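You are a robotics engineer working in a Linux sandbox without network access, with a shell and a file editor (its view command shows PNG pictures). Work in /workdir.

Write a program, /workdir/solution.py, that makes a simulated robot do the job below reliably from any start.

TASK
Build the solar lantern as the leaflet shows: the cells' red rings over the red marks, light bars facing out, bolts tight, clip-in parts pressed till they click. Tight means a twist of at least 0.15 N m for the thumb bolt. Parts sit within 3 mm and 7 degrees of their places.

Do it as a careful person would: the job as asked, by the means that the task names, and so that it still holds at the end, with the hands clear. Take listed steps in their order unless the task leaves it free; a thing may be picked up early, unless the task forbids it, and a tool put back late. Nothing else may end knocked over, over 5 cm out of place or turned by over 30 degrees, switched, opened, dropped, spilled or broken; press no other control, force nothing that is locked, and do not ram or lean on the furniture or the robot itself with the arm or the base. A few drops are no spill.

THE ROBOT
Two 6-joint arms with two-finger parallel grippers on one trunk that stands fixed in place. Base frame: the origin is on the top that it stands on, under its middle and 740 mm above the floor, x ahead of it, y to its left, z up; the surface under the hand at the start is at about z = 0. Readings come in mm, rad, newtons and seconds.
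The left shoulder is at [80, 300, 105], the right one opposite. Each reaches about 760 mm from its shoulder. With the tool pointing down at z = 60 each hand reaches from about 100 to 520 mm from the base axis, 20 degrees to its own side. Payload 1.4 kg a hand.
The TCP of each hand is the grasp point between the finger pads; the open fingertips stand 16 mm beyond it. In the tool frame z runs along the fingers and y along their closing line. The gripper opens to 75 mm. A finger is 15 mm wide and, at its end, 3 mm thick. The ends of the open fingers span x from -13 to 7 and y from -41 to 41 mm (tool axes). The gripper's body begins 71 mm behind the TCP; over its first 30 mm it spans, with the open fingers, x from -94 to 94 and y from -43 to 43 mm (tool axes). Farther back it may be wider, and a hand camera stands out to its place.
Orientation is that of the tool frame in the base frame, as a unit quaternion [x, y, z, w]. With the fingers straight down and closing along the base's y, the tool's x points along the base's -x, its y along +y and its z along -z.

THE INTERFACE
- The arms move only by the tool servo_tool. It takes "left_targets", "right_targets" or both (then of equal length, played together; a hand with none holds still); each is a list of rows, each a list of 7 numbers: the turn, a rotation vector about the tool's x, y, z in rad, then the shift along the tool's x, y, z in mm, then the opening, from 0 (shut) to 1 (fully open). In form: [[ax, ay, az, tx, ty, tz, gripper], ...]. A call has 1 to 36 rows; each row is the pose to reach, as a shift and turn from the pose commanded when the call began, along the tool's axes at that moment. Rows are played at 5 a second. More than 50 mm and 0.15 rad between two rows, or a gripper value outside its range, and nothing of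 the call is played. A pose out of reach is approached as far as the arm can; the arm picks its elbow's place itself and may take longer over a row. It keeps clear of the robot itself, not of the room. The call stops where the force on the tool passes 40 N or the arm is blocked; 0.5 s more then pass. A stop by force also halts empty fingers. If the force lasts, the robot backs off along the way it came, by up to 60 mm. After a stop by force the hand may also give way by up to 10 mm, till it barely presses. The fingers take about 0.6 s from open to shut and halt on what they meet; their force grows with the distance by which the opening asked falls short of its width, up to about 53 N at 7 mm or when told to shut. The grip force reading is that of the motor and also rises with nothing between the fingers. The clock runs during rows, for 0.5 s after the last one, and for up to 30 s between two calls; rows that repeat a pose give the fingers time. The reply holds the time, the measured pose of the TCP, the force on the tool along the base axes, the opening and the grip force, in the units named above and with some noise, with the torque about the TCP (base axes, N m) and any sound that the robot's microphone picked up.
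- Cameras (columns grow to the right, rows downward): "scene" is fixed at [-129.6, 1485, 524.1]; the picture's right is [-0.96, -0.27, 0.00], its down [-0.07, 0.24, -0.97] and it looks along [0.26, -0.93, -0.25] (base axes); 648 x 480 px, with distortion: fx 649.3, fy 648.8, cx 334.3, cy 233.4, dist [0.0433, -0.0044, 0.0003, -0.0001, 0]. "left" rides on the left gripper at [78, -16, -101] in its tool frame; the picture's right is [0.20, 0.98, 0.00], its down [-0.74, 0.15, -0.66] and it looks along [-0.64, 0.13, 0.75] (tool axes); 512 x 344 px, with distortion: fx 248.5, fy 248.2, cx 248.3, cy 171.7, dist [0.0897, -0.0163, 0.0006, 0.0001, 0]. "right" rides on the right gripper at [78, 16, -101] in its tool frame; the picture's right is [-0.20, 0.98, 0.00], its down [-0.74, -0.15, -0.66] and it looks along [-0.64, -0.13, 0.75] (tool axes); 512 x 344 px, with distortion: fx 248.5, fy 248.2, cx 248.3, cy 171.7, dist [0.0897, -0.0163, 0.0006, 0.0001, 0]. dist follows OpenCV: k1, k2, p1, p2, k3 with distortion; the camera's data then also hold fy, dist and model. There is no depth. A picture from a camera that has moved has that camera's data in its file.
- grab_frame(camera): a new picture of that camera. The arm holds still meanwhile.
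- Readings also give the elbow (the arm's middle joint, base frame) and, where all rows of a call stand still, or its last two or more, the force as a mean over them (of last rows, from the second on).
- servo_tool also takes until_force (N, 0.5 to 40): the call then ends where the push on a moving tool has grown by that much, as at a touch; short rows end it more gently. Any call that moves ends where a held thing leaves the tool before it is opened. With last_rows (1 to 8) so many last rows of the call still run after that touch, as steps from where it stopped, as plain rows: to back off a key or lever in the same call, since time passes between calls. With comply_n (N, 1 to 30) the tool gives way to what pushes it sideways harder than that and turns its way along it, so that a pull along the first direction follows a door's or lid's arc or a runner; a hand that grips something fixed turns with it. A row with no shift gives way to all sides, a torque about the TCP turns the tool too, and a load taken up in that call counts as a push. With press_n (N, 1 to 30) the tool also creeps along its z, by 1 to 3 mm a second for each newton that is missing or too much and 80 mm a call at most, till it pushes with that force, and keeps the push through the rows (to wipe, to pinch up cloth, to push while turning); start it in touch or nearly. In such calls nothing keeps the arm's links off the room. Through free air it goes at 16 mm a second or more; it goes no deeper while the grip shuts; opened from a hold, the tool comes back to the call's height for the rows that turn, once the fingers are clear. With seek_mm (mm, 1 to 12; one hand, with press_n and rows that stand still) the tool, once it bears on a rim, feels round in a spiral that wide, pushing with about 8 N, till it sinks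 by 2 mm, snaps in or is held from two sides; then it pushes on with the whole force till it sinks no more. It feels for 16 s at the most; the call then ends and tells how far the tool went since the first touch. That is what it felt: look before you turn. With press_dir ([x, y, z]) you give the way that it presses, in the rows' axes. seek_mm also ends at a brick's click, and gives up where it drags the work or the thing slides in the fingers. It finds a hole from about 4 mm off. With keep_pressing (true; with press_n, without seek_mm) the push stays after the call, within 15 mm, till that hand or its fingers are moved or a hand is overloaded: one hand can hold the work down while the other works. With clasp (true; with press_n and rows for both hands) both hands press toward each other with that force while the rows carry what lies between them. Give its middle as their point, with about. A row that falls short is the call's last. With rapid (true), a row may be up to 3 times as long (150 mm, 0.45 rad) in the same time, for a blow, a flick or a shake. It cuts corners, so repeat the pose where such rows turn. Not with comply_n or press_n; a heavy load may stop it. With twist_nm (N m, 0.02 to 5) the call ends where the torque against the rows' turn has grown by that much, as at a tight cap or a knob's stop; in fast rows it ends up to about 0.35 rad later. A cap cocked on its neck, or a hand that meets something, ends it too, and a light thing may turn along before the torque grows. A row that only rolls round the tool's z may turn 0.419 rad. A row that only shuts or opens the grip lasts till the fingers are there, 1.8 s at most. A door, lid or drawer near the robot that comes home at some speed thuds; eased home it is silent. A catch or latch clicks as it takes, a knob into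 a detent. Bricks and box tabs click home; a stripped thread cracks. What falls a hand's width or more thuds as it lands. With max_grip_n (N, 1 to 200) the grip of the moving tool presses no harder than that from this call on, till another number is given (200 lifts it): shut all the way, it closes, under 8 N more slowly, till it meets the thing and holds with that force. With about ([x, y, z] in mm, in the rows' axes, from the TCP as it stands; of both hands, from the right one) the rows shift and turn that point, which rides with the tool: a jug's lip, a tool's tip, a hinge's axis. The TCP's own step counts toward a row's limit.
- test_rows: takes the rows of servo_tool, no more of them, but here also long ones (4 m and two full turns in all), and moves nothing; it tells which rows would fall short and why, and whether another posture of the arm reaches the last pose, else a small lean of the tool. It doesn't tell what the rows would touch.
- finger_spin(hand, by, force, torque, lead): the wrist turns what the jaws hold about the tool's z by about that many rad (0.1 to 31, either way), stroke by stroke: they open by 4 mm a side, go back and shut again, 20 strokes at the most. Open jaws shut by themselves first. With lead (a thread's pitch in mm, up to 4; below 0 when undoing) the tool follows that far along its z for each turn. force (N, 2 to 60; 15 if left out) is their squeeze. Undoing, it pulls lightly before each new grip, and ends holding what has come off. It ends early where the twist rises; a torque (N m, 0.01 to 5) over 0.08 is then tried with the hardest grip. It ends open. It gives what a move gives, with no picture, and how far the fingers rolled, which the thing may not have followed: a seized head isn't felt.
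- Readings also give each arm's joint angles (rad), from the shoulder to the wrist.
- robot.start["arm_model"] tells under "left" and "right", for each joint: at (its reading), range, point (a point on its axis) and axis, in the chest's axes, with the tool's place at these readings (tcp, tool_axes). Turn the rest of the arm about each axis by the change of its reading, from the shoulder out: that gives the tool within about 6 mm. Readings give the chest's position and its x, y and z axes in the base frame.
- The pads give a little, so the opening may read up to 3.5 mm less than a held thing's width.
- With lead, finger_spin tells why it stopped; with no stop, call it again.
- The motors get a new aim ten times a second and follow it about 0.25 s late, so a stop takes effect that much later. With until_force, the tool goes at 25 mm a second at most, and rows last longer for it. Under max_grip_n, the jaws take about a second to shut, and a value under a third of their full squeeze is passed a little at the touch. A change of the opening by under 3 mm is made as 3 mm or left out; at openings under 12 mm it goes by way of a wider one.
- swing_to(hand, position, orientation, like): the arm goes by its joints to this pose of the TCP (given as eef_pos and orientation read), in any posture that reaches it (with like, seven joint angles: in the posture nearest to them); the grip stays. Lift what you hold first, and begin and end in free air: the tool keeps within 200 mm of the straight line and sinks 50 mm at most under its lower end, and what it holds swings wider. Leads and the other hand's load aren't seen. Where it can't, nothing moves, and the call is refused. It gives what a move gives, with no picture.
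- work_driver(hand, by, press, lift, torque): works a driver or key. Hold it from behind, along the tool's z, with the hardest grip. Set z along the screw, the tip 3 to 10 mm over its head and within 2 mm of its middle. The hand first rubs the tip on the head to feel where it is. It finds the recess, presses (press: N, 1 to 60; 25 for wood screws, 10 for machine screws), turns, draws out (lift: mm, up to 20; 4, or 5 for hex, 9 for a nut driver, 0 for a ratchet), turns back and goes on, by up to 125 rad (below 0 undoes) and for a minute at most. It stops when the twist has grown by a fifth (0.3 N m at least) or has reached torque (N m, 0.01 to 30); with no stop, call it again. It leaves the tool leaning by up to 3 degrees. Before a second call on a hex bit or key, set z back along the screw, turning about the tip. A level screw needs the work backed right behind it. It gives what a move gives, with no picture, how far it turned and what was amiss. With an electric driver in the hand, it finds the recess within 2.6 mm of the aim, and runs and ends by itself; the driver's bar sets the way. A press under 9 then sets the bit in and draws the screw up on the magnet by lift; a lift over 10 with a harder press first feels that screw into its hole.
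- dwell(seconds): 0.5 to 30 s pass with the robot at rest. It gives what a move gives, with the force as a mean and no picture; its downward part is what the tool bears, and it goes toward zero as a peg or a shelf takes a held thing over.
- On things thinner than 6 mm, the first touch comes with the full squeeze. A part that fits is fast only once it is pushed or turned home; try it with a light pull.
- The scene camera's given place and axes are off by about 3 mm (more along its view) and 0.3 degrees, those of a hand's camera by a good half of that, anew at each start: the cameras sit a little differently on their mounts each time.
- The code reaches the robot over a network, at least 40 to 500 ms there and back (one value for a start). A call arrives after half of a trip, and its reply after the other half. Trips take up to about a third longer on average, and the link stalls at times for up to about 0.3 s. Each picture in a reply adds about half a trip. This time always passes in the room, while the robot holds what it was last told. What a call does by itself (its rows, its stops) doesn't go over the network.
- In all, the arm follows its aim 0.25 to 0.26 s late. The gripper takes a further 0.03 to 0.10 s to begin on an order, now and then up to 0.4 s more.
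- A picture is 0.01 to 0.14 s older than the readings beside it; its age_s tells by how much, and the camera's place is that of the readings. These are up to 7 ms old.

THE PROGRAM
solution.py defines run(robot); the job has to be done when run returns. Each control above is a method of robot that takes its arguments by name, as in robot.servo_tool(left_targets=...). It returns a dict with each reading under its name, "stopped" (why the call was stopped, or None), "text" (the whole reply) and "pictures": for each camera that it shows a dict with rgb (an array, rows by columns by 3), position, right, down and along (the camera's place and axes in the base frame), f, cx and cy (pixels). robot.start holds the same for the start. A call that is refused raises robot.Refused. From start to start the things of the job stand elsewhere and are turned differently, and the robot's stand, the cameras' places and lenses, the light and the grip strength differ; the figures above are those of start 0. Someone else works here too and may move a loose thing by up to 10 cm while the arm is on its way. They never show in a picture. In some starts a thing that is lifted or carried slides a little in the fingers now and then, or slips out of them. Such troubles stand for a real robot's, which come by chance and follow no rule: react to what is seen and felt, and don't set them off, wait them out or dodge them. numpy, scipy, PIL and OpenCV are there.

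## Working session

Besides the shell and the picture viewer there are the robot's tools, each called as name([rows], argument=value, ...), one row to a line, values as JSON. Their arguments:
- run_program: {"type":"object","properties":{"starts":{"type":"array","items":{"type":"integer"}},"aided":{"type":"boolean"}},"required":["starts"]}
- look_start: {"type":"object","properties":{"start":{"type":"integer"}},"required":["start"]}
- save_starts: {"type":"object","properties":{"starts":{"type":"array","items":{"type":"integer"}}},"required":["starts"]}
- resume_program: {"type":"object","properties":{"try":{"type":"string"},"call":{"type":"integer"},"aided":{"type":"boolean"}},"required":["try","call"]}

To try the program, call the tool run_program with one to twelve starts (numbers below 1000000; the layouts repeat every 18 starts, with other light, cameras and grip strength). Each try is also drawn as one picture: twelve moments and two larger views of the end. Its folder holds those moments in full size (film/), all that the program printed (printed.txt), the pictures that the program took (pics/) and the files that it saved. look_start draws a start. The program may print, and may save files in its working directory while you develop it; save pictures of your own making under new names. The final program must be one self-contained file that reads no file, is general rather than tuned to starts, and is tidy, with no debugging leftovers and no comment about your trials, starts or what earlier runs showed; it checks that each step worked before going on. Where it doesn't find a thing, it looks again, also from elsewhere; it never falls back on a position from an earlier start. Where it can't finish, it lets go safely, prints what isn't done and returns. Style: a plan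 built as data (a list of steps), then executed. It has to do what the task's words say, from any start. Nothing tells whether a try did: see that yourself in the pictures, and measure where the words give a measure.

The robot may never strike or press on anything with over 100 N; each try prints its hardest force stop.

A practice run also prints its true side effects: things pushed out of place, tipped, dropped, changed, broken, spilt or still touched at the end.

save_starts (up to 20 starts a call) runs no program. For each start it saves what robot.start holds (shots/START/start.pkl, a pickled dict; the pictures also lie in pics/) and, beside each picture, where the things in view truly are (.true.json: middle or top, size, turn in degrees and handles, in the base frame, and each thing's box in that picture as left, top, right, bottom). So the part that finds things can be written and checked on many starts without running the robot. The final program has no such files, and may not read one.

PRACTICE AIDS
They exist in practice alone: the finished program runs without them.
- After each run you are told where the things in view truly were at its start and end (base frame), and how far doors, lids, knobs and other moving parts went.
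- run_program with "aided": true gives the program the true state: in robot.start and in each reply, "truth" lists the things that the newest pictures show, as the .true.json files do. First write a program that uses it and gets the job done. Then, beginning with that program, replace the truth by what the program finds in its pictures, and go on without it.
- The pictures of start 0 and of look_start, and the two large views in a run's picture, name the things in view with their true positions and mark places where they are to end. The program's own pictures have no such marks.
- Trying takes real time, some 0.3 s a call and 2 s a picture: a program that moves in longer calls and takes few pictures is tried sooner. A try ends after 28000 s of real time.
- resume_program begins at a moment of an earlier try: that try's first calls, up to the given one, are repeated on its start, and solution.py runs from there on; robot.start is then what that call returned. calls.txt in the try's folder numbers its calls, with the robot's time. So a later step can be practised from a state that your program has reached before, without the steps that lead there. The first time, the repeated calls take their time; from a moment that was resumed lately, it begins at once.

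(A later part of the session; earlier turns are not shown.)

```bash
cd /workdir; cat src/65_grasps* src/60_room*
```

```text
# ---------------------------------------------------------------- where and how a part is gripped

Pinch = namedtuple('Pinch', 'at axis width cost', defaults=(0.0,))
PINCHES = {
    'foot': [Pinch((x, 0, 7), EY, 56, abs(x) / 20) for x in (-30, 0, 30)],
    'cell': [Pinch((0, 0, 3.5), EX, 65), Pinch((0, 0, 0), EY, 18.4, 2)],
    'board': [Pinch((0, 0, 6), EX, 13), Pinch((0, 0, 6), EY, 13, 0.5)],
    'deck': [Pinch((x, 0, 11), EY, 56, abs(x) / 12) for x in (-25, 0, 25)],
    'stopper': [Pinch((0, 0, 10), EY, 20), Pinch((0, 0, 10), EX, 12)],
    'knob': [Pinch((0, 0, 9), EY, 15.4)],
    'core': [Pinch((0, 0, z), EY, 29.4) for z in (20, 29)],
    'bar': [Pinch((0, 0, z), axis, width, (47 - z) / 25) for z in (30, 39, 47) for axis, width in ((EX, 12), (EY, 3))],
    'globe': [Pinch((0, 0, z), EY, 49.2) for z in (42, 60)],
    'disc': [Pinch((0, 0, 13), EY, 49)],
    'pillar': [Pinch((0, 0, z), EY, 14) for z in (45, 60, 75)],
    'roof': [Pinch((x, 0, 8), EY, 56, abs(x) / 12) for x in (-25, 0, 25)],
    'bolt': [Pinch((0, 0, 134), EY, 22)] + [Pinch((0, 0, z), EY, 5, 1.5) for z in (60, 85, 110)],
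    'panel': [Pinch((0, 0, 2), EY, 44), Pinch((0, 0, 2), EX, 66, 1)],
    'handle': [Pinch((0, 0, 35), EZ, 9.5), Pinch((0, 0, 35), EY, 12.2)]
              + [Pinch((x, 0, 18), EX, 11.4, 2) for x in (-41.5, 41.5)],
}
PAD = np.array([(x, 0, z) for z in np.arange(-12.5, TIP, 1.5) for x in np.arange(-19, 7, 1.5)
                if x > np.interp(-z, -FINGER[:, 0], FINGER[:, 1])])
Grasps = namedtuple('Grasps', 'tool at width back cost')
Option = namedtuple('Option', 'cost tool opening extra')
Move = namedtuple('Move', 'cost arm hold width back pick place')


def twins_of(kind):
    """The turns that leave a part as it is."""
    return spin(2, np.arange(0, 360, 360 / (LOOKS[kind].turns or 24)) * DEG)


@functools.cache
def grasps_of(kind):
    """Tool poses in a part's frame. Each has the place and width of its grip, and how far to back off to be clear."""
    shape, found = SHAPES[kind], []
    hands = {pinch.width: hand_balls(1, pinch.width + 4) for pinch in PINCHES[kind]}
    for pinch, angle, reach in itertools.product(PINCHES[kind], range(0, 360, 6), (1.5, 3, 5, 9, 15)):
        across = EZ if pinch.axis[2] == 0 else EY
        along = -turn(pinch.axis * angle * DEG) @ across
        for way in (1, -1) if LOOKS[kind].turns % 2 else (1,):
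            tool = pose(np.c_[np.cross(way * pinch.axis, along), way * pinch.axis, along], pinch.at - along * (TIP - reach))
            balls = carried(tool, hands[pinch.width])
            if (shape.distance(balls[:, :3]) - balls[:, 3] < np.where(balls[:, 3] > 15, 2, 0.5)).any():
                continue
            sides = [shape.distance(apply(tool, PAD + side * EY * (pinch.width / 2 - 0.7))) < 0 for side in (-1, 1)]
            touched = PAD[sides[0] & sides[1]]
            if len(touched) < 6:
                continue
            local = apply(inv(tool), shape.skin)
            between = local[(np.abs(local[:, 1]) < pinch.width / 2 + 8) & (np.abs(local[:, 0] + 5) < 22), 2]
            back = TIP + 14 - max(np.r_[between, TIP - reach].min(), -35)
            cost = pinch.cost + 9 / np.sqrt(touched.var(0).sum()) + 1.5 / min(reach, 7) + 0.5 * (1 + along[2])
            found.append((tool, pinch.at, pinch.width, back, cost))
    return Grasps(*map(np.array, zip(*found)))


def reach_costs(arm, *stages):
    """The cost of an arm's passing through tool poses; infinite where it cannot."""
    room = np.min([joint_room(arm.joints_for(tools)) for tools in np.broadcast_arrays(*stages)], 0)
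    return np.where(room > 0.005, 0.03 / (np.abs(room) + 0.012), np.inf)


def gap_costs(gaps, least):
    return np.where(gaps > least, 2.5 / (np.maximum(gaps - least, 0) + 1), np.inf)


def raised(tools, heights):
    out = tools + np.zeros(np.shape(heights) + (1, 1))
    out[..., 2, 3] += heights
    return out


def backed(tools, lengths):
    out = tools.copy()
    out[..., :3, 3] -= tools[..., :3, 2] * np.asarray(lengths)[..., None]
    return out


class Pick:
    """The ways of taking a part from where it lies. Extra is the skew of the fingers against its faces."""

    def __init__(self, room, kind, place, lift):
        self.room, self.lift = Room(room.clutter, room.scene + [(SHAPES[kind], place)]), lift
        self.without = room
        self.twins = place @ twins_of(kind)
        self.extras = np.array([0, 8, -8, 16, -16] if LOOKS[kind].turns else [0])

    def survey(self, arm, grasps):
        """Tool poses and their costs without regard to collisions, by grasp, twin and extra."""
        pivots = np.array([shift(*apply(inv(tool), at)) for tool, at in zip(grasps.tool, grasps.at)])[:, None]
        skewed = grasps.tool[:, None] @ pivots @ spin(0, self.extras * DEG) @ np.linalg.inv(pivots)
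        tools = self.twins[:, None] @ skewed[:, None]
        costs = np.full(tools.shape[:3], np.inf)
        rows = (tools[..., 2, 2] < 0.2) & (tools[..., 2, 3] > 3)
        backs = np.broadcast_to(grasps.back[:, None, None], rows.shape)[rows]
        costs[rows] = reach_costs(arm, tools[rows], backed(tools[rows], backs), raised(tools[rows], self.lift))
        return tools, costs + np.abs(self.extras) / 3 + (1 + tools[..., 2, 2])

    def check(self, arm, tools, widths, backs, _):
        """The costs of collisions and the openings to use."""
        costs, openings = np.full(len(tools), np.inf), widths.copy()
        for slack, price in ((18, 0), (11, 0.5), (6, 2)):
            rows = np.flatnonzero(costs > price + 0.8)
            wide = np.minimum(widths[rows] + slack, FULL_OPENING)
            trial = price + gap_costs(self.room.arm_gaps(arm, arm.joints_for(tools[rows]), wide), 0.8) if len(rows) else 0
            better = trial < costs[rows]
            costs[rows], openings[rows] = np.minimum(trial, costs[rows]), np.where(better, wide, openings[rows])
        for share in (0.5, 1):
            for room, stage, wide in ((self.room, backed(tools, share * backs), openings),
                                      (self.without, raised(tools, share * self.lift), widths)):
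                rows = np.flatnonzero(np.isfinite(costs))
                if len(rows):
                    costs[rows] += 0.4 * gap_costs(room.arm_gaps(arm, arm.joints_for(stage[rows]), wide[rows]), 0.8)
        return costs, openings


class Place:
    """The ways of lowering a part to one of some goals. Extra is the height over the goal at which it is let go."""

    def __init__(self, room, kind, goals, hover, drop):
        self.room, self.hover, self.kind = room, hover, kind
        self.twins = (np.array(goals)[:, None] @ twins_of(kind)).reshape(-1, 4, 4)
        self.extras = np.unique(np.linspace(0, drop, 4))

    def survey(self, arm, grasps):
        seated = self.twins @ grasps.tool[:, None]
        tools = raised(seated[:, :, None], self.extras)
        costs = np.full(tools.shape[:3], np.inf)
        rows = (seated[..., 2, 2] < 0.2) & (seated[..., 2, 3] > -self.extras[-1])
        backs = np.broadcast_to(grasps.back[:, None], rows.shape)[rows]
        lowest = tools[rows][:, len(self.extras) // 2]
        costs[rows] = reach_costs(arm, raised(seated[rows], self.hover), lowest, backed(lowest, backs))[:, None]
        return tools, costs + 2 * self.extras / max(self.extras[-1], 1) + 2 * (1 + tools[..., 2, 2])

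    def check(self, arm, tools, widths, backs, extras):
        costs, openings = np.full(len(tools), np.inf), widths.copy()
        widest = np.maximum(widths, 22 * (self.kind == 'bolt'))
        for slack, price in ((12, 0), (6, 0.5), (3.5, 1.5)):
            rows = np.flatnonzero(costs > price + 0.8)
            wide = np.minimum(widest[rows] + slack, FULL_OPENING)
            trial = price + gap_costs(self.room.arm_gaps(arm, arm.joints_for(tools[rows]), wide), 0.5) if len(rows) else 0
            better = trial < costs[rows]
            costs[rows], openings[rows] = np.minimum(trial, costs[rows]), np.where(better, wide, openings[rows])
        rows = np.flatnonzero(np.isfinite(costs))
        if len(rows):
            gaps = self.room.arm_gaps(arm, arm.joints_for(tools[rows]), np.maximum(widths[rows] - 2, 0))
            costs[rows] += 1.2 * np.maximum(2.5 - gaps, 0)
        for share in (0.5, 1):
            for stage, wide in ((backed(tools, share * backs), openings), (raised(tools, share * (self.hover - extras)), widths)):
                rows = np.flatnonzero(np.isfinite(costs))
                if len(rows):
                    joints = np.nan_to_num(arm.joints_for(stage[rows]))
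                    costs[rows] += 0.4 * gap_costs(self.room.arm_gaps(arm, joints, wide[rows]), 0.5)
        return costs, openings


def best_options(end, arm, grasps, rows, tools, costs, most=12):
    """For each of some grasps, its best way at one end of a move."""
    flat = costs[rows].reshape(len(rows), -1)
    chosen = [(k, column) for k, line in enumerate(flat)
              for column in spread_over(np.argsort(line)[:np.isfinite(line).sum()], most)]
    which, columns = np.array(chosen).T
    tools = tools[rows].reshape(len(rows), -1, 4, 4)[which, columns]
    extras = end.extras[columns % len(end.extras)]
    more, openings = end.check(arm, tools, grasps.width[rows][which], grasps.back[rows][which], extras)
    options = [Option(*values) for values in zip(flat[which, columns] + more, tools, openings, extras)]
    return [min((option for option, owner in zip(options, which) if owner == k), key=lambda option: option.cost)
            for k in range(len(rows))]


def spread_over(values, most):
    return values[np.unique(np.linspace(0, len(values) - 1, most).astype(int))]


def some_grasps(kind, most=800):
    grasps = grasps_of(kind)
    rows = np.random.default_rng(0).permutation(len(grasps.cost))[:most]
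    return Grasps(*[column[rows] for column in grasps])


def end_costs(end, arm, grasps):
    """The cost of each grasp at one end of a move."""
    tools, costs = end.survey(arm, grasps)
    totals = costs.min((1, 2))
    rows = np.flatnonzero(np.isfinite(totals))
    if len(rows):
        totals[rows] = [option.cost for option in best_options(end, arm, grasps, rows, tools, costs, 4)]
    return totals


def spot_costs(arm, kind, grasps, costs, spots, seat, scene, hover, drop=0):
    """For each spot, the least cost of a grasp on a part that sits in a scene there. The grasps have their own costs."""
    twins = twins_of(kind)[::1 if LOOKS[kind].turns else 3]
    local = raised(seat @ twins @ grasps.tool[:, None], drop)
    which, twin = np.nonzero(np.isfinite(costs)[:, None] & (local[..., 2, 2] < 0.2))
    if not len(which):
        return np.full(len(spots), np.inf)
    local = local[which, twin]
    gaps = Room(None, scene).gaps(carried(local, hand_balls(arm.sign, grasps.width[which] + 5)))
    costs = costs[which] + gap_costs(gaps, 0.5) + 2 * (1 + local[:, 2, 2])
    rows = np.argsort(costs)[:np.isfinite(costs).sum()]
    rows = np.r_[rows[:25], spread_over(rows[25:], 75)] if len(rows) > 100 else rows
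    tools = spots[:, None] @ local[rows]
    reach = reach_costs(arm, tools, raised(tools, hover - drop), backed(tools, grasps.back[which[rows]]))
    return (costs[rows] + reach).min(1, initial=np.inf)


def plan_move(arms, grasps, pick, place, limit=np.inf):
    """The cheapest way for an arm to take a part and to put it down; either end may be None."""
    best = None
    for arm in arms:
        surveys = [end and end.survey(arm, grasps) for end in (pick, place)]
        bounds = grasps.cost + sum(survey[1].min((1, 2)) + 0.5 for survey in surveys if survey)
        order = np.argsort(bounds)
        for first in range(0, len(order), 16):
            rows = order[first:first + 16]
            rows = rows[bounds[rows] < limit - 0.3]
            if not len(rows):
                break
            totals, ends = grasps.cost[rows], []
            for end, survey in zip((pick, place), surveys):
                options = np.full(len(rows), None)
                open_rows = np.flatnonzero(totals < limit)
                if end and len(open_rows):
                    for k, option in zip(open_rows, best_options(end, arm, grasps, rows[open_rows], *survey)):
                        options[k] = option
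                        totals[k] += option.cost
                ends.append(options)
            k = np.argmin(totals)
            if totals[k] < limit:
                limit, row = totals[k], rows[k]
                best = Move(limit, arm, grasps.tool[row], grasps.width[row], grasps.back[row], ends[0][k], ends[1][k])
    return best


def plan_poke(room, arm, point):
    """The best tool pose for pressing down on a point with the shut fingers: cost, arm, pose and the touching spot."""
    heading, lean, side = np.meshgrid(np.arange(0, 360, 15), np.arange(-60, 61, 10), (0, 12, -12, 24, -24))
    tools = (spin(2, heading * DEG) @ spin(1, lean * DEG) @ spin(0, side * DEG) @ DOWN).reshape(-1, 4, 4)
    tips = np.c_[0.5 - 5.5 * np.tanh(12 * tools[:, 2, 0]), -2.6 * np.tanh(12 * tools[:, 2, 1]), np.full(len(tools), TIP)]
    tools[:, :3, 3] = point - np.einsum('nij,nj->ni', tools[:, :3, :3], tips)
    costs = reach_costs(arm, tools, raised(tools, 14)) + 8 * (1 + tools[:, 2, 2]) + np.abs(side.ravel()) / 12
    rows = np.argsort(costs)[:min(150, np.isfinite(costs).sum())]
    if not len(rows):
        return np.inf, arm, DOWN, None
    costs = costs[rows] + gap_costs(room.arm_gaps(arm, arm.joints_for(raised(tools[rows], 6)), 0.0), 3)
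    best = rows[np.argmin(costs)]
    return costs.min(), arm, tools[best], tips[best]
# ---------------------------------------------------------------- room to move

FAR = 20.0
TRUNK = np.array([(0, 0, z, 58) for z in range(0, 500, 40)], float)
STAND_BALLS = sum(link < 1 for link, *_ in LINK_BALLS)
UPPER_BALLS = sum(link < 2 for link, *_ in LINK_BALLS)


def ball_gaps(some, others):
    """The least gap between two sets of balls."""
    a, b = some[..., :3], others[..., :3]
    squares = (a ** 2).sum(-1)[..., None] + (b ** 2).sum(-1)[..., None, :] - 2 * a @ np.swapaxes(b, -1, -2)
    return (np.sqrt(np.maximum(squares, 0)) - some[..., 3:] - others[..., None, :, 3]).min((-1, -2))


def skin_balls(shape, place):
    return np.c_[apply(place, shape.skin), np.zeros(len(shape.skin))]


class Room:
    """The bench, the clutter and a list of (shape, pose); it tells how far an arm is from them, up to FAR."""

    def __init__(self, clutter, scene):
        self.clutter, self.scene = clutter, scene
        self.hazards = []

    def gaps(self, balls, floor=True):
        points, radii = balls[..., :3].reshape(-1, 3), balls[..., 3].ravel()
        gaps = np.minimum(points[:, 2] - radii if floor else FAR + 0 * radii, FAR)
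        if self.clutter:
            gaps = np.minimum(gaps, self.clutter.distance(points) - radii)
        low, high = (points - radii[:, None]).min(0) - FAR, (points + radii[:, None]).max(0) + FAR
        for shape, place in self.scene + self.hazards:
            middle = apply(place, shape.middle)
            if (middle + shape.reach < low).any() or (middle - shape.reach > high).any():
                continue
            local = apply(inv(place), points)
            over = np.maximum(np.maximum(shape.low - local, local - shape.high), 0)
            rows = np.flatnonzero(np.einsum('pk,pk->p', over, over) < np.maximum(gaps + radii, 1e-3) ** 2)
            if len(rows):
                gaps[rows] = np.minimum(gaps[rows], shape.distance(local[rows]) - radii[rows])
        return gaps.reshape(balls.shape[:-1]).min(-1)

    def arm_gaps(self, arm, joints, opening, load=None):
        """For rows of joint readings; the load is a set of balls in the tool's frame."""
        hand = hand_balls(arm.sign, opening)
        if load is not None:
            hand = np.concatenate([hand, np.broadcast_to(load, hand.shape[:-2] + load.shape)], -2)
        links, hand = arm.link_balls(joints), carried(arm.pose_at(joints), hand)
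        moving = np.concatenate([links[:, UPPER_BALLS - 2:], hand], 1)
        own = np.minimum(ball_gaps(hand[:, ::-3], links[:, :UPPER_BALLS]), ball_gaps(moving[:, ::-3], TRUNK))
        return np.minimum(self.gaps(moving), own - 10)


def arms_apart(arm, joints, opening, load=None):
    """How far an arm would be from the other one, as that stands now."""
    def coarse(each, balls, extra):
        fingers = len(LINK_BALLS) + 2 * len(FINGER_BALLS)
        rows = np.r_[:len(LINK_BALLS), len(LINK_BALLS):fingers:5, fingers:balls.shape[-2]]
        return balls[..., rows, :] if extra is None else np.concatenate([balls[..., rows, :], extra], -2)

    other = arm.other
    own = coarse(arm, arm.balls(joints, opening), None if load is None else carried(arm.pose_at(joints), load[::4]))
    held = skin_balls(other.held.shape, other.held.pose())[::4] if other.held else None
    return ball_gaps(own, coarse(other, other.balls(other.joints, other.width), held))


SWEEP = np.array([450, 500, 380, 300, 240, 130])  # about how far the hand's parts go for a rad of each joint


def posture(arm, swivel, radius, height, lean, roll):
    return arm.joints_for(arm.base @ rot_z(swivel) @ shift(radius, 0, height) @ rot_y(-lean) @ rot_z(roll) @ DOWN)


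def waypoints(arm, start, end):
    """Postures by way of which an arm may get round things: its two ends raised, and high ones between."""
    points = []
    for joints in (start, end):
        tool = arm.pose_at(joints)
        points += [joints - (0, 0.1 * k, 0.04 * k, 0, 0, 0) for k in (1, 2, 4)]
        points += [arm.joints_for(shift(z=rise) @ tool) for rise in (30, 70)]
        points += [arm.joints_for(tool @ shift(z=-back)) for back in (30, 70)]
        for radius, height, lean in ((230, 170, 10), (260, 240, 30), (330, 320, 50)):
            high = posture(arm, arm.sign * joints[0] / DEG, radius, height, lean, 0)
            points += [np.r_[joints[0], high[1:5], other[5]] for other in (start, end)]
    points += [(start + end) / 2 - (0, 0.15 * k, 0.05 * k, 0, 0, 0) for k in (1, 2, 3)]
    return [joints for joints in points if joint_room(joints) > 0]


def find_route(room, arm, end, opening, load=None):
    """Corners in joint space from where an arm is to the end, clear of all; None if there are none."""
    def gaps(rows):
        return np.minimum(room.arm_gaps(arm, rows, opening, load), arms_apart(arm, rows, opening, load) - 25)

    nodes = np.array([arm.joints, end] + waypoints(arm, arm.joints, end))
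    at_nodes = gaps(nodes)
    if arms_apart(arm, nodes[1:2], opening, load)[0] < min(30, arms_apart(arm, nodes[:1], opening, load)[0] - 1):
        return None
    lengths = norm((nodes[:, None] - nodes) * SWEEP)
    for margin in (16.0, 9.0, 4.0):
        costs = lengths + 60
        blocked = np.r_[False, False, at_nodes[2:] < np.minimum(margin, at_nodes[:2].min() + 0.1 * lengths[2:, :2].min(1))]
        costs[blocked] = costs[:, blocked] = np.inf
        clear = set()
        for _ in range(70):
            before = dijkstra(costs, indices=0, return_predecessors=True)[1]
            if before[1] < 0:
                break
            chain = [1]
            while chain[0]:
                chain.insert(0, before[chain[0]])
            for a, b in zip(chain, chain[1:]):
                if (a, b) in clear:
                    continue
                rows = np.linspace(nodes[a], nodes[b], 3 + int(lengths[a, b] / 18))
                allowed = at_nodes[:2] - 2 + 0.1 * norm((rows[:, None] - nodes[:2]) * SWEEP)
                if (gaps(rows) < np.minimum(allowed.min(1), margin)).any():
                    costs[a, b] = costs[b, a] = np.inf
                    break
                clear.add((a, b))
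            else:
                return list(nodes[chain])
    return None


@functools.cache
def some_postures(sign):
    """A fixed cloud of joint readings with the hand looking down or outward."""
    swivel, radius, height, lean, side, roll = np.random.default_rng(0).uniform(
        (-110, 110, 50, -15, -35, -112), (110, 560, 400, 85, 35, 112), (90000, 6)).T
    tools = spin(2, swivel * DEG) @ spin(1, -lean * DEG) @ spin(0, side * DEG) @ spin(2, roll * DEG) @ DOWN
    tools[:, :3, 3] = np.c_[radius * np.cos(swivel * DEG), radius * np.sin(swivel * DEG), height]
    joints = solve_joints(sign, tools)
    return joints[joint_room(joints) > 0.03]


def viewpoints(room, arm, points, span=190, pitch=40, unlike=()):
    """Joint readings from which an arm's camera sees some points well, the best first.

    It should look down on them by about pitch degrees, and from another side than the cameras that are unlike."""
    joints = some_postures(arm.sign)
    middle = points.mean(0)
    joints = joints[np.abs(wrap(arm.sign * joints[:, 0] / DEG - yaw_of(pose(np.outer(middle - arm.base[:3, 3], EX))))) < 70]
    cameras = arm.pose_at(joints) @ arm.camera.local
    ahead = (middle - cameras[:, None, :3, 3]) @ cameras[:, :3, :3]
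    rows = np.flatnonzero((ahead[:, 0, 2] > 0.75 * norm(ahead[:, 0])) & (norm(ahead[:, 0]) < 2.4 * span))
    joints, eyes = joints[rows], cameras[rows, :3, 3]
    ahead = (points - eyes[:, None]) @ cameras[rows, :3, :3]
    x, y = np.moveaxis(ahead[..., :2] / np.maximum(ahead[..., 2:], 1), -1, 0)
    shown = (np.abs(x) < 0.88) & (np.abs(y) < 0.6) & (np.abs(x) > 0.55 * (y + 0.24))
    toward = unit(eyes - middle)
    costs = (6 * (1 - shown.mean(1)) + 2 * (x ** 2 + y ** 2).mean(1) + 3 * np.abs(np.log(norm(eyes - middle) / span))
             + ((np.arcsin(toward[:, 2]) / DEG - pitch) / 22) ** 2 + norm((joints - arm.joints) * SWEEP) / 900)
    for eye in unlike:
        costs += 3 * (toward @ unit(eye - middle)) ** 4
    rows = np.argsort(costs)[:400]
    for batch in np.array_split(rows, 4) if len(rows) > 4 else ():
        batch = batch[(room.arm_gaps(arm, joints[batch], arm.opening) > 17)
                      & (arms_apart(arm, joints[batch], arm.opening) > 60)][:40]
        others = arm.other.balls(arm.other.joints, arm.other.width)
        for k in batch:
            rays, ranges = unit(points - eyes[k]), norm(points - eyes[k])
            along = np.clip(rays @ (others[:, :3] - eyes[k]).T, 0, ranges[:, None])
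            hidden = (norm(eyes[k] + along[..., None] * rays[:, None] - others[:, :3]) < others[:, 3]).any(1)
            hidden |= trace(room.scene, eyes[k], rays)[0] < ranges - 12
            costs[k] += 6 * (hidden & shown[k]).mean()
        yield from joints[batch[np.argsort(costs[batch])][:4]]
```

```bash
cd /workdir; cat dev/dbg.py dev/x_run.py dev/mk.sh dev/lg.sh dev/ov.py dev/all.py dev/ed.py dev/t_find.py dev/ds.py
```

```text
import pickle,os,io,time
np.set_printoptions(precision=1,suppress=True,linewidth=200)
DBG={'n':0,'f':None,'robot':None,'t0':time.time()}
def fmt(x):
    if isinstance(x,np.ndarray): return str(np.r_[x[:3],x[3:]/DEG] if x.shape==(6,) and np.abs(x[3:]).max()<0.3 and DBG.get('tw') else x)
    if isinstance(x,(float,np.floating)): return f'{x:.2f}'
    if isinstance(x,(list,tuple)) and not hasattr(x,'_fields'): return '['+' '.join(map(fmt,x))+']'
    if isinstance(x,Move):
        f=lambda o:f'lean {np.degrees(np.arccos(-o.tool[2,2])):.0f} x{o.extra:.0f} o{o.opening:.0f} c{o.cost:.1f}' if o else '-'
        return f'{x.arm.side} c{x.cost:.1f} w{x.width:.0f} | {f(x.pick)} | {f(x.place)}'
    if isinstance(x,Thing): return x.kind
    return str(x)
def dbg(tag,*a):
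    n=len(DBG['robot'].log)-1+DBG['n'] if DBG['robot'] else 0
    DBG['tw']=tag in('pre','after','at','held')
    if a and isinstance(a[0],Bench):
        b,view,things=a[:3]; a=(view.arm.side[0],)+a[3:]
        os.makedirs('ov',exist_ok=True); cam=view.camera()
        P=[Outline(view.picture,cam,view.scene(t,b.things),3.0).pixels for t in things if t.known and view.share_in_sight(t.shape,t.pose())>0]
        names={id(v):k for k,v in SHAPES.items()}
        pickle.dump(dict(arm=view.arm.side,cam=cam,width=view.width,hand=view.arm.hand.pose(),other=(view.arm.other.hand.pose(),view.arm.other.width),
            things=[(t.kind,t.pose(),t in things,b.belief.doubt(t,view.arm.camera) if t in things else None) for t in b.things if t.known],
            lens=(view.picture.focal,view.picture.centre,view.picture.dist),last=things[-1].pose()),open(f'ov/{n:04d}_{view.arm.side[0]}_{tag}.pkl','wb'))
        np.savez_compressed(f'ov/{n:04d}_{view.arm.side[0]}_{tag}.npz',rgb=view.picture.rgb.astype(np.uint8),*P)
    with open('dbg.txt','a') as f: print(n,tag,*map(fmt,a),file=f)
class Rec:
    "logs every call"
    def __init__(s,robot): s.r=robot; s.start=robot.start; s.Refused=robot.Refused; s.log=[('start',{},robot.start)]; DBG['robot']=s
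    def __getattr__(s,name):
        if name.startswith('__'): raise AttributeError(name)
        f=getattr(s.r,name)
        def g(**kw):
            try: r=f(**kw)
            except s.Refused as e: s.log.append((name,kw,{'refused':str(e)})); dbg('REFUSED',name,e); raise
            s.log.append((name,kw,r))
            x=[l for l in r['text'].split('\n') if l and not l.startswith(('time','left_','right_','chest','stops so far')) and 'joints allow' not in l]
            if x and name!='grab_frame': dbg('#',' | '.join(x)[:300])
            return r
        return g
    def save(s): pickle.dump(s.log,open('log.pkl','wb'))
class Pk(pickle.Pickler):
    def persistent_id(s,o):
        if isinstance(o,Rec): return ('robot',0)
        if isinstance(o,type) and globals().get(o.__name__) is o and o.__module__==Rec.__module__: return ('g',o.__name__)
        if isinstance(o,Shape):
            for k,v in SHAPES.items():
                if v is o: return ('shape',k)
        if isinstance(o,Looks):
            for k,v in LOOKS.items():
                if v is o: return ('looks',k)
class Upk(pickle.Unpickler):
    def persistent_load(s,p): return DBG['robot'] if p[0]=='robot' else globals()[p[1]] if p[0]=='g' else SHAPES[p[1]] if p[0]=='shape' else LOOKS[p[1]]
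def keep_state(b,tag):
    n=len(DBG['robot'].log)-1+DBG['n']; os.makedirs('st',exist_ok=True)
    with open(f'st/{n:04d}.pkl','wb') as f: Pk(f).dump(b)
    dbg('STATE',tag,f"t={time.time()-DBG['t0']:.0f}")
def load_state(path):
    DBG['n']=int(os.path.basename(path)[:4]); b=Upk(open(path,'rb')).load()
    b.foot.shape=foot_shape(b.marks)
    return b
RESUME='/workdir/runs/020_start0/st/0908.pkl'
def run(robot):
    R=Rec(robot)
    try:
        b=load_state(RESUME)
        screw(b,PLAN[16],most=0,tests=[(.15,0),(.2,0),(.3,0),(.4,10)])
        step=PLAN[17]; b.attempt(step.name,b.fit_part,step); keep_state(b,step.name)
        screw(b,step,tests=[(.2,0),(.3,0),(.4,0),(.5,0),(.5,12),(.7,20),(1.0,20)]); keep_state(b,'screwed')
        for step in PLAN[18:]:
            b.attempt(step.name,b.fit_part,step); keep_state(b,step.name)
    except Trouble as e: say('TROUBLE',e); dbg('TROUBLE',e)
    finally: R.save()
#!/bin/bash
# builds solution.py from src and the given dev files
cd /workdir; python3 - "$@" <<'P'
import glob,sys
open('solution.py','w').write('\n\n'.join(open(f).read() for f in sorted(glob.glob('src/*.py'))+['dev/'+a+'.py' for a in sys.argv[1:]]))
P
python3 -m py_compile solution.py
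#!/bin/bash
# lg.sh RUN first last [egrep -v pattern]
grep -v -e ' let off' -e ' at \[' -e '# stops so far: [^|]*$' $(ls -d /workdir/runs/$1* | tail -1)/dbg.txt | awk -v a=$2 -v b=$3 '$1>=a && $1<=b' | egrep -v "${4:-XXXX}" | cut -c1-150
import sys,glob,numpy as np,cv2
sys.path.insert(0,'/workdir/dev')
from sheet import sheet
# usage: ov.py run first last [cols] [size] [plain|full]
run=sorted(glob.glob(f'/workdir/runs/{sys.argv[1]}*'))[-1]; a,b=int(sys.argv[2]),int(sys.argv[3]); cols=int(sys.argv[4]) if len(sys.argv)>4 else 5; S=int(sys.argv[5]) if len(sys.argv)>5 else 340
opt=' '.join(sys.argv[6:]); ims=[]
for f in sorted(glob.glob(run+'/ov/*.npz')):
    name=f.split('/')[-1][:-4]
    if not a<=int(name[:4])<=b: continue
    if 'only=' in opt and not any(k in name for k in opt.split('only=')[1].split()[0].split(',')): continue
    d=np.load(f); rgb=d['rgb']; Ps=[d[k] for k in d.files if k!='rgb' and len(d[k])]
    P=Ps[-1] if Ps else np.array([[0,0],[511,343.]])
    c=(P.min(0)+P.max(0))/2; h=max((P.max(0)-P.min(0)).max()/2+25,55)
    if 'full' in opt: c=np.array([256,172.]); h=256
    z=S/(2*h); M=np.array([[-z,0,S/2+z*c[0]],[0,-z,S/2+z*c[1]]])
    im=cv2.warpAffine((255*(rgb[...,::-1]/255)**(1/1.3)).astype(np.uint8),M,(S,S),flags=cv2.INTER_CUBIC)
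    for k,Q in enumerate(Ps if 'plain' not in opt else []):
        for p in Q@M[:,:2].T+M[:,2]: cv2.circle(im,tuple(int(v) for v in np.rint(p*16)),10,(255,0,255) if k==len(Ps)-1 else (255,255,0),-1,cv2.LINE_AA,4)
    cv2.putText(im,name,(4,14),0,0.5,(0,255,255),1); ims.append(im)
sheet(ims,cols)
import os; os.environ['OMP_NUM_THREADS']=os.environ['OPENBLAS_NUM_THREADS']='1'
import glob,pickle,sys,time,json
for f in sorted(glob.glob('/workdir/src/*.py')): exec(compile(open(f).read(),f,'exec'))
cv2.setNumThreads(1)
np.set_printoptions(precision=2,suppress=True,linewidth=170)
sys.path.insert(0,'/workdir/dev')
from sheet import sheet
def getlog(pat): return pickle.load(open(sorted(glob.glob(f'/workdir/runs/{pat}/log.pkl'))[-1],'rb'))
def survey_log(s): return getlog(f'00[89]_start{s}' if s<14 else f'010_start{s}')
def truths(log):
    T={}
    for n,k,r in log:
        for x in r.get('truth') or []: T[(x['name'],tuple(x['centre']))]=x
    return list(T.values())
def overlay(view,things,z=2,box=None,gain=1.3,tag='',only=None):
    pic=view.picture; cam=view.camera(); P=[]
    for t in things:
        if t.known and (only is None or t in only) and view.share_in_sight(t.shape,t.pose())>0:
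            P.append(Outline(pic,cam,view.scene(t,things),2.0).pixels)
    P=np.vstack(P) if P else np.zeros((0,2))
    if box is None: box=(0,0,512,290) if only is None or not len(P) else np.r_[np.maximum(P.min(0)-15,0),np.minimum(P.max(0)+15,pic.size)].astype(int)
    if z>50: z=min(z/(box[2]-box[0]),0.75*z/(box[3]-box[1]))
    im=(255*(pic.rgb[box[1]:box[3],box[0]:box[2],::-1]/255)**(1/gain)).astype(np.uint8)
    im=cv2.resize(im,None,fx=z,fy=z,interpolation=cv2.INTER_CUBIC)
    for p in P:
        q=(p-box[:2]+0.5)*z-0.5
        cv2.circle(im,tuple(int(v) for v in np.rint(q*16)),9,(255,0,255),-1,cv2.LINE_AA,4)
    im=im[::-1,::-1].copy(); cv2.putText(im,tag,(4,14),0,0.5,(0,255,255),1); return im
class Stub: pass
def replay_survey(s):
    log=survey_log(s); R=Stub(); R.start=log[0][2]; B=Belief(); A={k:Arm(R,B,k) for k in('left','right')}; views=[]; A['left'].other,A['right'].other=A['right'],A['left']
    for n,k,r in log[1:]:
        if n=='grab_frame': views.append(View(A[k['camera']],r['pictures'][k['camera']]))
        else: [a.take_reading(r) for a in A.values()]
    return log,B,A,views
def compare(view,things,t,size=200,tag=''):
    "real crop beside rendered crop"
    pic=view.picture; cam=view.camera(); P=pic.project(apply(inv(cam)@t.pose(),t.shape.skin)); c=(P.min(0)+P.max(0))/2; h=(P.max(0)-P.min(0)).max()/2+6
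    g=np.linspace(h,-h,size); px=np.stack(np.meshgrid(g,g),-1)+c
    real=lookup(pic.rgb,px,cv2.INTER_CUBIC); col=trace(view.scene(t,things),cam[:3,3],pic.rays(px)@cam[:3,:3].T)[1].reshape(size,size,3)
    im=np.clip(np.vstack([real,col])[...,::-1],0,255).astype(np.uint8).copy(); cv2.putText(im,tag,(2,12),0,0.45,(0,255,255),1); return im
def draw_map(C,things,tag='',z=3):
    C.distance(np.zeros((1,3))); h=C.heights
    im=np.zeros(h.shape+(3,),np.uint8); im[C.bare]=(80,80,20); im[h>0]=cv2.applyColorMap(np.clip(h,0,255).astype(np.uint8),cv2.COLORMAP_AUTUMN)[h>0]; im[h>160]=(200,200,200)
    im=cv2.resize(im,None,fx=z,fy=z,interpolation=cv2.INTER_NEAREST)
    for t in things:
        if t.known:
            for p in apply(t.pose(),t.shape.skin):
                q=((p-GRID_LOW)/CELL+0.5)*z; im[int(np.clip(q[0],0,im.shape[0]-1)),int(np.clip(q[1],0,im.shape[1]-1))]=(255,255,0) if t.kind not in('handle','core','knob','stopper','disc','globe') else (255,0,255)
    im=im[::-1,::-1].copy(); cv2.putText(im,tag,(4,14),0,0.5,(0,255,255),1); return im
def state(run,n):
    "loads a pickled Builder offline"
    if 'Upk' not in globals(): exec(open('/workdir/dev/dbg.py').read(),globals()); np.set_printoptions(precision=2)
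    return load_state(sorted(glob.glob(f'/workdir/runs/{run}*/st/{n:04d}.pkl'))[-1])
def why(end,arm,G):
    t,c=end.survey(arm,G); rows=np.flatnonzero(np.isfinite(c.min((1,2))))
    o=best_options(end,arm,G,rows,t,c) if len(rows) else []
    return {int(r):x.cost for r,x in zip(rows,o) if x.cost<np.inf},len(rows)
def sub(f,a,b,c=1):
    f=f if '/' in f else __import__('glob').glob(f'/workdir/src/{f}*.py')[0]
    s=open(f).read(); assert a in s,(f,a); open(f,'w').write(s.replace(a,b) if c==0 else s.replace(a,b,c))
def between(f,a,b,new):
    "replaces from the start of a up to (not including) b; b=None: to the end"
    f=f if '/' in f else __import__('glob').glob(f'/workdir/src/{f}*.py')[0]
    s=open(f).read(); i=s.index(a); j=len(s) if b is None else s.index(b,i+1); open(f,'w').write(s[:i]+new+s[j:])
exec(open('/workdir/dev/all.py').read())
V='-v' in sys.argv
def trace_find(thing,point,scores,merit):
    LOG.append(merit)
    if V: print('    ',thing.kind,point[:2].round(),np.array(scores),round(merit,2))
for s in [int(a) for a in sys.argv[1:] if a!='-v']:
    log,B,A,views=replay_survey(s)
    things=[Thing(B,k) for k in list(LOOKS)[:12]]; E=Eyes(B,things); t0=time.time(); out=[]; M={}
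    for t in things[:12]:
        LOG=[]; M[t]=LOG
        if t.kind in SEATS: t.shape=Shape(*t.shape.solids,*[x.moved(p) for k,p in SEATS[t.kind] for x in SHAPES[k].solids])
        if t.kind in SPARE_SEATS:
            sv=B.save(); t.put(things[3],SPARE_SEATS[t.kind],spread_of(.6,.6,.4,1,1,1)); t.known=True
            sc=[E.observe(v,t) or 0 for v in E.best_views(views,t,3)]; out.append(f'[{t.kind} tray {np.array(sc)}]')
            if np.mean(sc)>0.58: continue
            B.restore(sv)
        E.find(views,t,t.looks.rests[:1])
        if t.kind in SEATS:
            t.shape=SHAPES[t.kind]
            for k,p in SEATS[t.kind]:
                c=Thing(B,k); c.put(t,p,spread_of(.5,.5,.4,.7,.7,1)); c.known=True; things.append(c)
    for t in things:
        if t.kind in('deck','cell','bar'):
            k,lead=E.prefer(views,t,[(t.shape,UPRIGHT),(t.shape,rot_z(180))]); out.append(f'{t.kind[0]}{k}:{lead:.2f}')
            if k: t.local=t.local@rot_z(180)
        if t.kind=='foot':
            for y in CELL_YS:
                k,lead=E.prefer(views,t,[(foot_shape([(CELL_X+d,y)]),UPRIGHT) for d in(24.6,-24.6)]); out.append(f'm{k}:{lead:.2f}')
    T=truths(log)
    for t in things[:12]:
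        x=[x for x in T if x['name'].endswith(t.kind)]
        e=f"{norm(t.middle()[:2]-x[0]['centre'][:2]):.0f}" if x and t.known else '?' if t.known else 'MISSING'
        if x and t.known and t.looks.turns and t.kind not in('stopper','handle'):
            c=360/t.looks.turns; e+=f"/{(yaw_of(t.pose())-x[0]['yaw']+c/2)%c-c/2:.0f}"
        out.append(f"{t.kind[:4]} {e} ({max(M[t]+[0]):.2f},{len(M[t])})")
    print(s,f'{time.time()-t0:.0f}s',' '.join(out),flush=True)
    for v in views: v.picture.slopes={}
    pickle.dump((B,A,views,things),open(f'/tmp/w{s}.pkl','wb'))
exec(open('/workdir/dev/all.py').read())
class Shot:
    def __init__(s,f):
        s.name=f.split('/')[-3][:3]+':'+f.split('/')[-1][:-4]; d=s.d=pickle.load(open(f,'rb')); rgb=np.load(f[:-3]+'npz')['rgb']; fo,c,di=d['lens']
        s.picture=Picture(dict(rgb=rgb,f=fo[0],fy=fo[1],cx=c[0],cy=c[1],dist=di)); s.cam=d['cam']
        for shape,place in hand_shapes(d['hand'],d['width']): s.picture.hidden|=s.picture.silhouette(shape,inv(s.cam)@place,2)
        s.k=next((i for i,t in enumerate(d['things']) if np.allclose(t[1],d['last']) and t[2]),None); s.kind=d['things'][s.k][0] if s.k is not None else None
    def scene(s,k=None,place=None):
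        k=s.k if k is None else k; T=s.d['things']; sh=lambda kind:foot_shape([(14.4,-11.1),(14.4,11.1)]) if kind=='foot' else SHAPES[kind]
        return [(sh(T[k][0]),T[k][1] if place is None else place)]+[(sh(t[0]),t[1]) for i,t in enumerate(T) if i!=k]+hand_shapes(s.d['hand'],s.d['width'])+hand_shapes(*s.d['other'])
    def side(s,size=200,k=None,place=None,tag=''):
        sc=s.scene(k,place); pic=s.picture; P=pic.project(apply(inv(s.cam)@sc[0][1],sc[0][0].skin)); c=(P.min(0)+P.max(0))/2; h=(P.max(0)-P.min(0)).max()/2+8
        g=np.linspace(h,-h,size); px=np.stack(np.meshgrid(g,g),-1)+c
        real=lookup(pic.rgb,px,cv2.INTER_CUBIC); col=trace(sc,s.cam[:3,3],pic.rays(px)@s.cam[:3,:3].T)[1].reshape(size,size,3)
        im=np.clip(np.vstack([real,col])[...,::-1],0,255).astype(np.uint8).copy(); cv2.putText(im,s.name[4:]+tag,(2,12),0,0.45,(0,255,255),1); return im
def shots(run,a=0,b=9999,kinds=None,tags=None):
    out=[]
    for f in sorted(glob.glob(f'/workdir/runs/{run}*/ov/*.pkl')):
        n=f.split('/')[-1][:-4]
        if a<=int(n[:4])<=b and (not tags or n.split('_')[2] in tags):
            d=pickle.load(open(f,'rb'))
            if kinds and not any(t[0] in kinds and t[2] and np.allclose(t[1],d['last']) for t in d['things']): continue
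            s=Shot(f)
            if s.kind and s.picture.shows(s.picture.project(apply(inv(s.cam)@d['last'],SHAPES[s.kind].middle))): out.append(s)
    return out
if __name__=='__main__' and len(sys.argv)>3:
    S=shots(sys.argv[1],int(sys.argv[2]),int(sys.argv[3]),sys.argv[4].split(',') if len(sys.argv)>4 else None)
    sheet([s.side(int(sys.argv[6]) if len(sys.argv)>6 else 230) for s in S],int(sys.argv[5]) if len(sys.argv)>5 else 7)
def refit(s,doubt,k=None,place=None,dice=np.random.default_rng(0)):
    sc=s.scene(k,place); t=Stub(); t.shape=sc[0][0]; t.pose=lambda:sc[0][1]
    o=Outline(s.picture,s.cam,sc,3.0)
    if len(o)<10: return None,0,0
    tw,m=rough_fit(o,inv(s.cam)@sc[0][1],doubt+Eyes.slack(t,s.cam,1.5),dice)
    f=fine_fit(s.picture,s.cam,sc,sc[0][1]@step_of(tw),9*doubt+Eyes.slack(t,s.cam,8))
    if f is None: return None,0,0
    sc[0]=sc[0][0],f.place
    return f,likeness(s.picture,s.cam,sc,(1,.7,.45)),m
def edges(s,place=None,k=None,size=400,pad=12,box=None):
    sc=s.scene(k,place); o=Outline(s.picture,s.cam,sc,3.0); P=o.pixels if box is None else s.picture.project(apply(inv(s.cam)@sc[0][1],box))
    c=(P.min(0)+P.max(0))/2; h=(P.max(0)-P.min(0)).max()/2+pad; z=size/(2*h); M=np.array([[-z,0,size/2+z*c[0]],[0,-z,size/2+z*c[1]]])
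    im=cv2.warpAffine((255*(s.picture.rgb[...,::-1]/255)**(1/1.4)).astype(np.uint8),M,(size,size),flags=cv2.INTER_CUBIC)
    for p in o.pixels@M[:,:2].T+M[:,2]: cv2.circle(im,tuple(int(v) for v in np.rint(p*16)),12,(255,0,255),-1,cv2.LINE_AA,4)
    cv2.putText(im,s.name,(2,12),0,0.45,(0,255,255),1); return im
```

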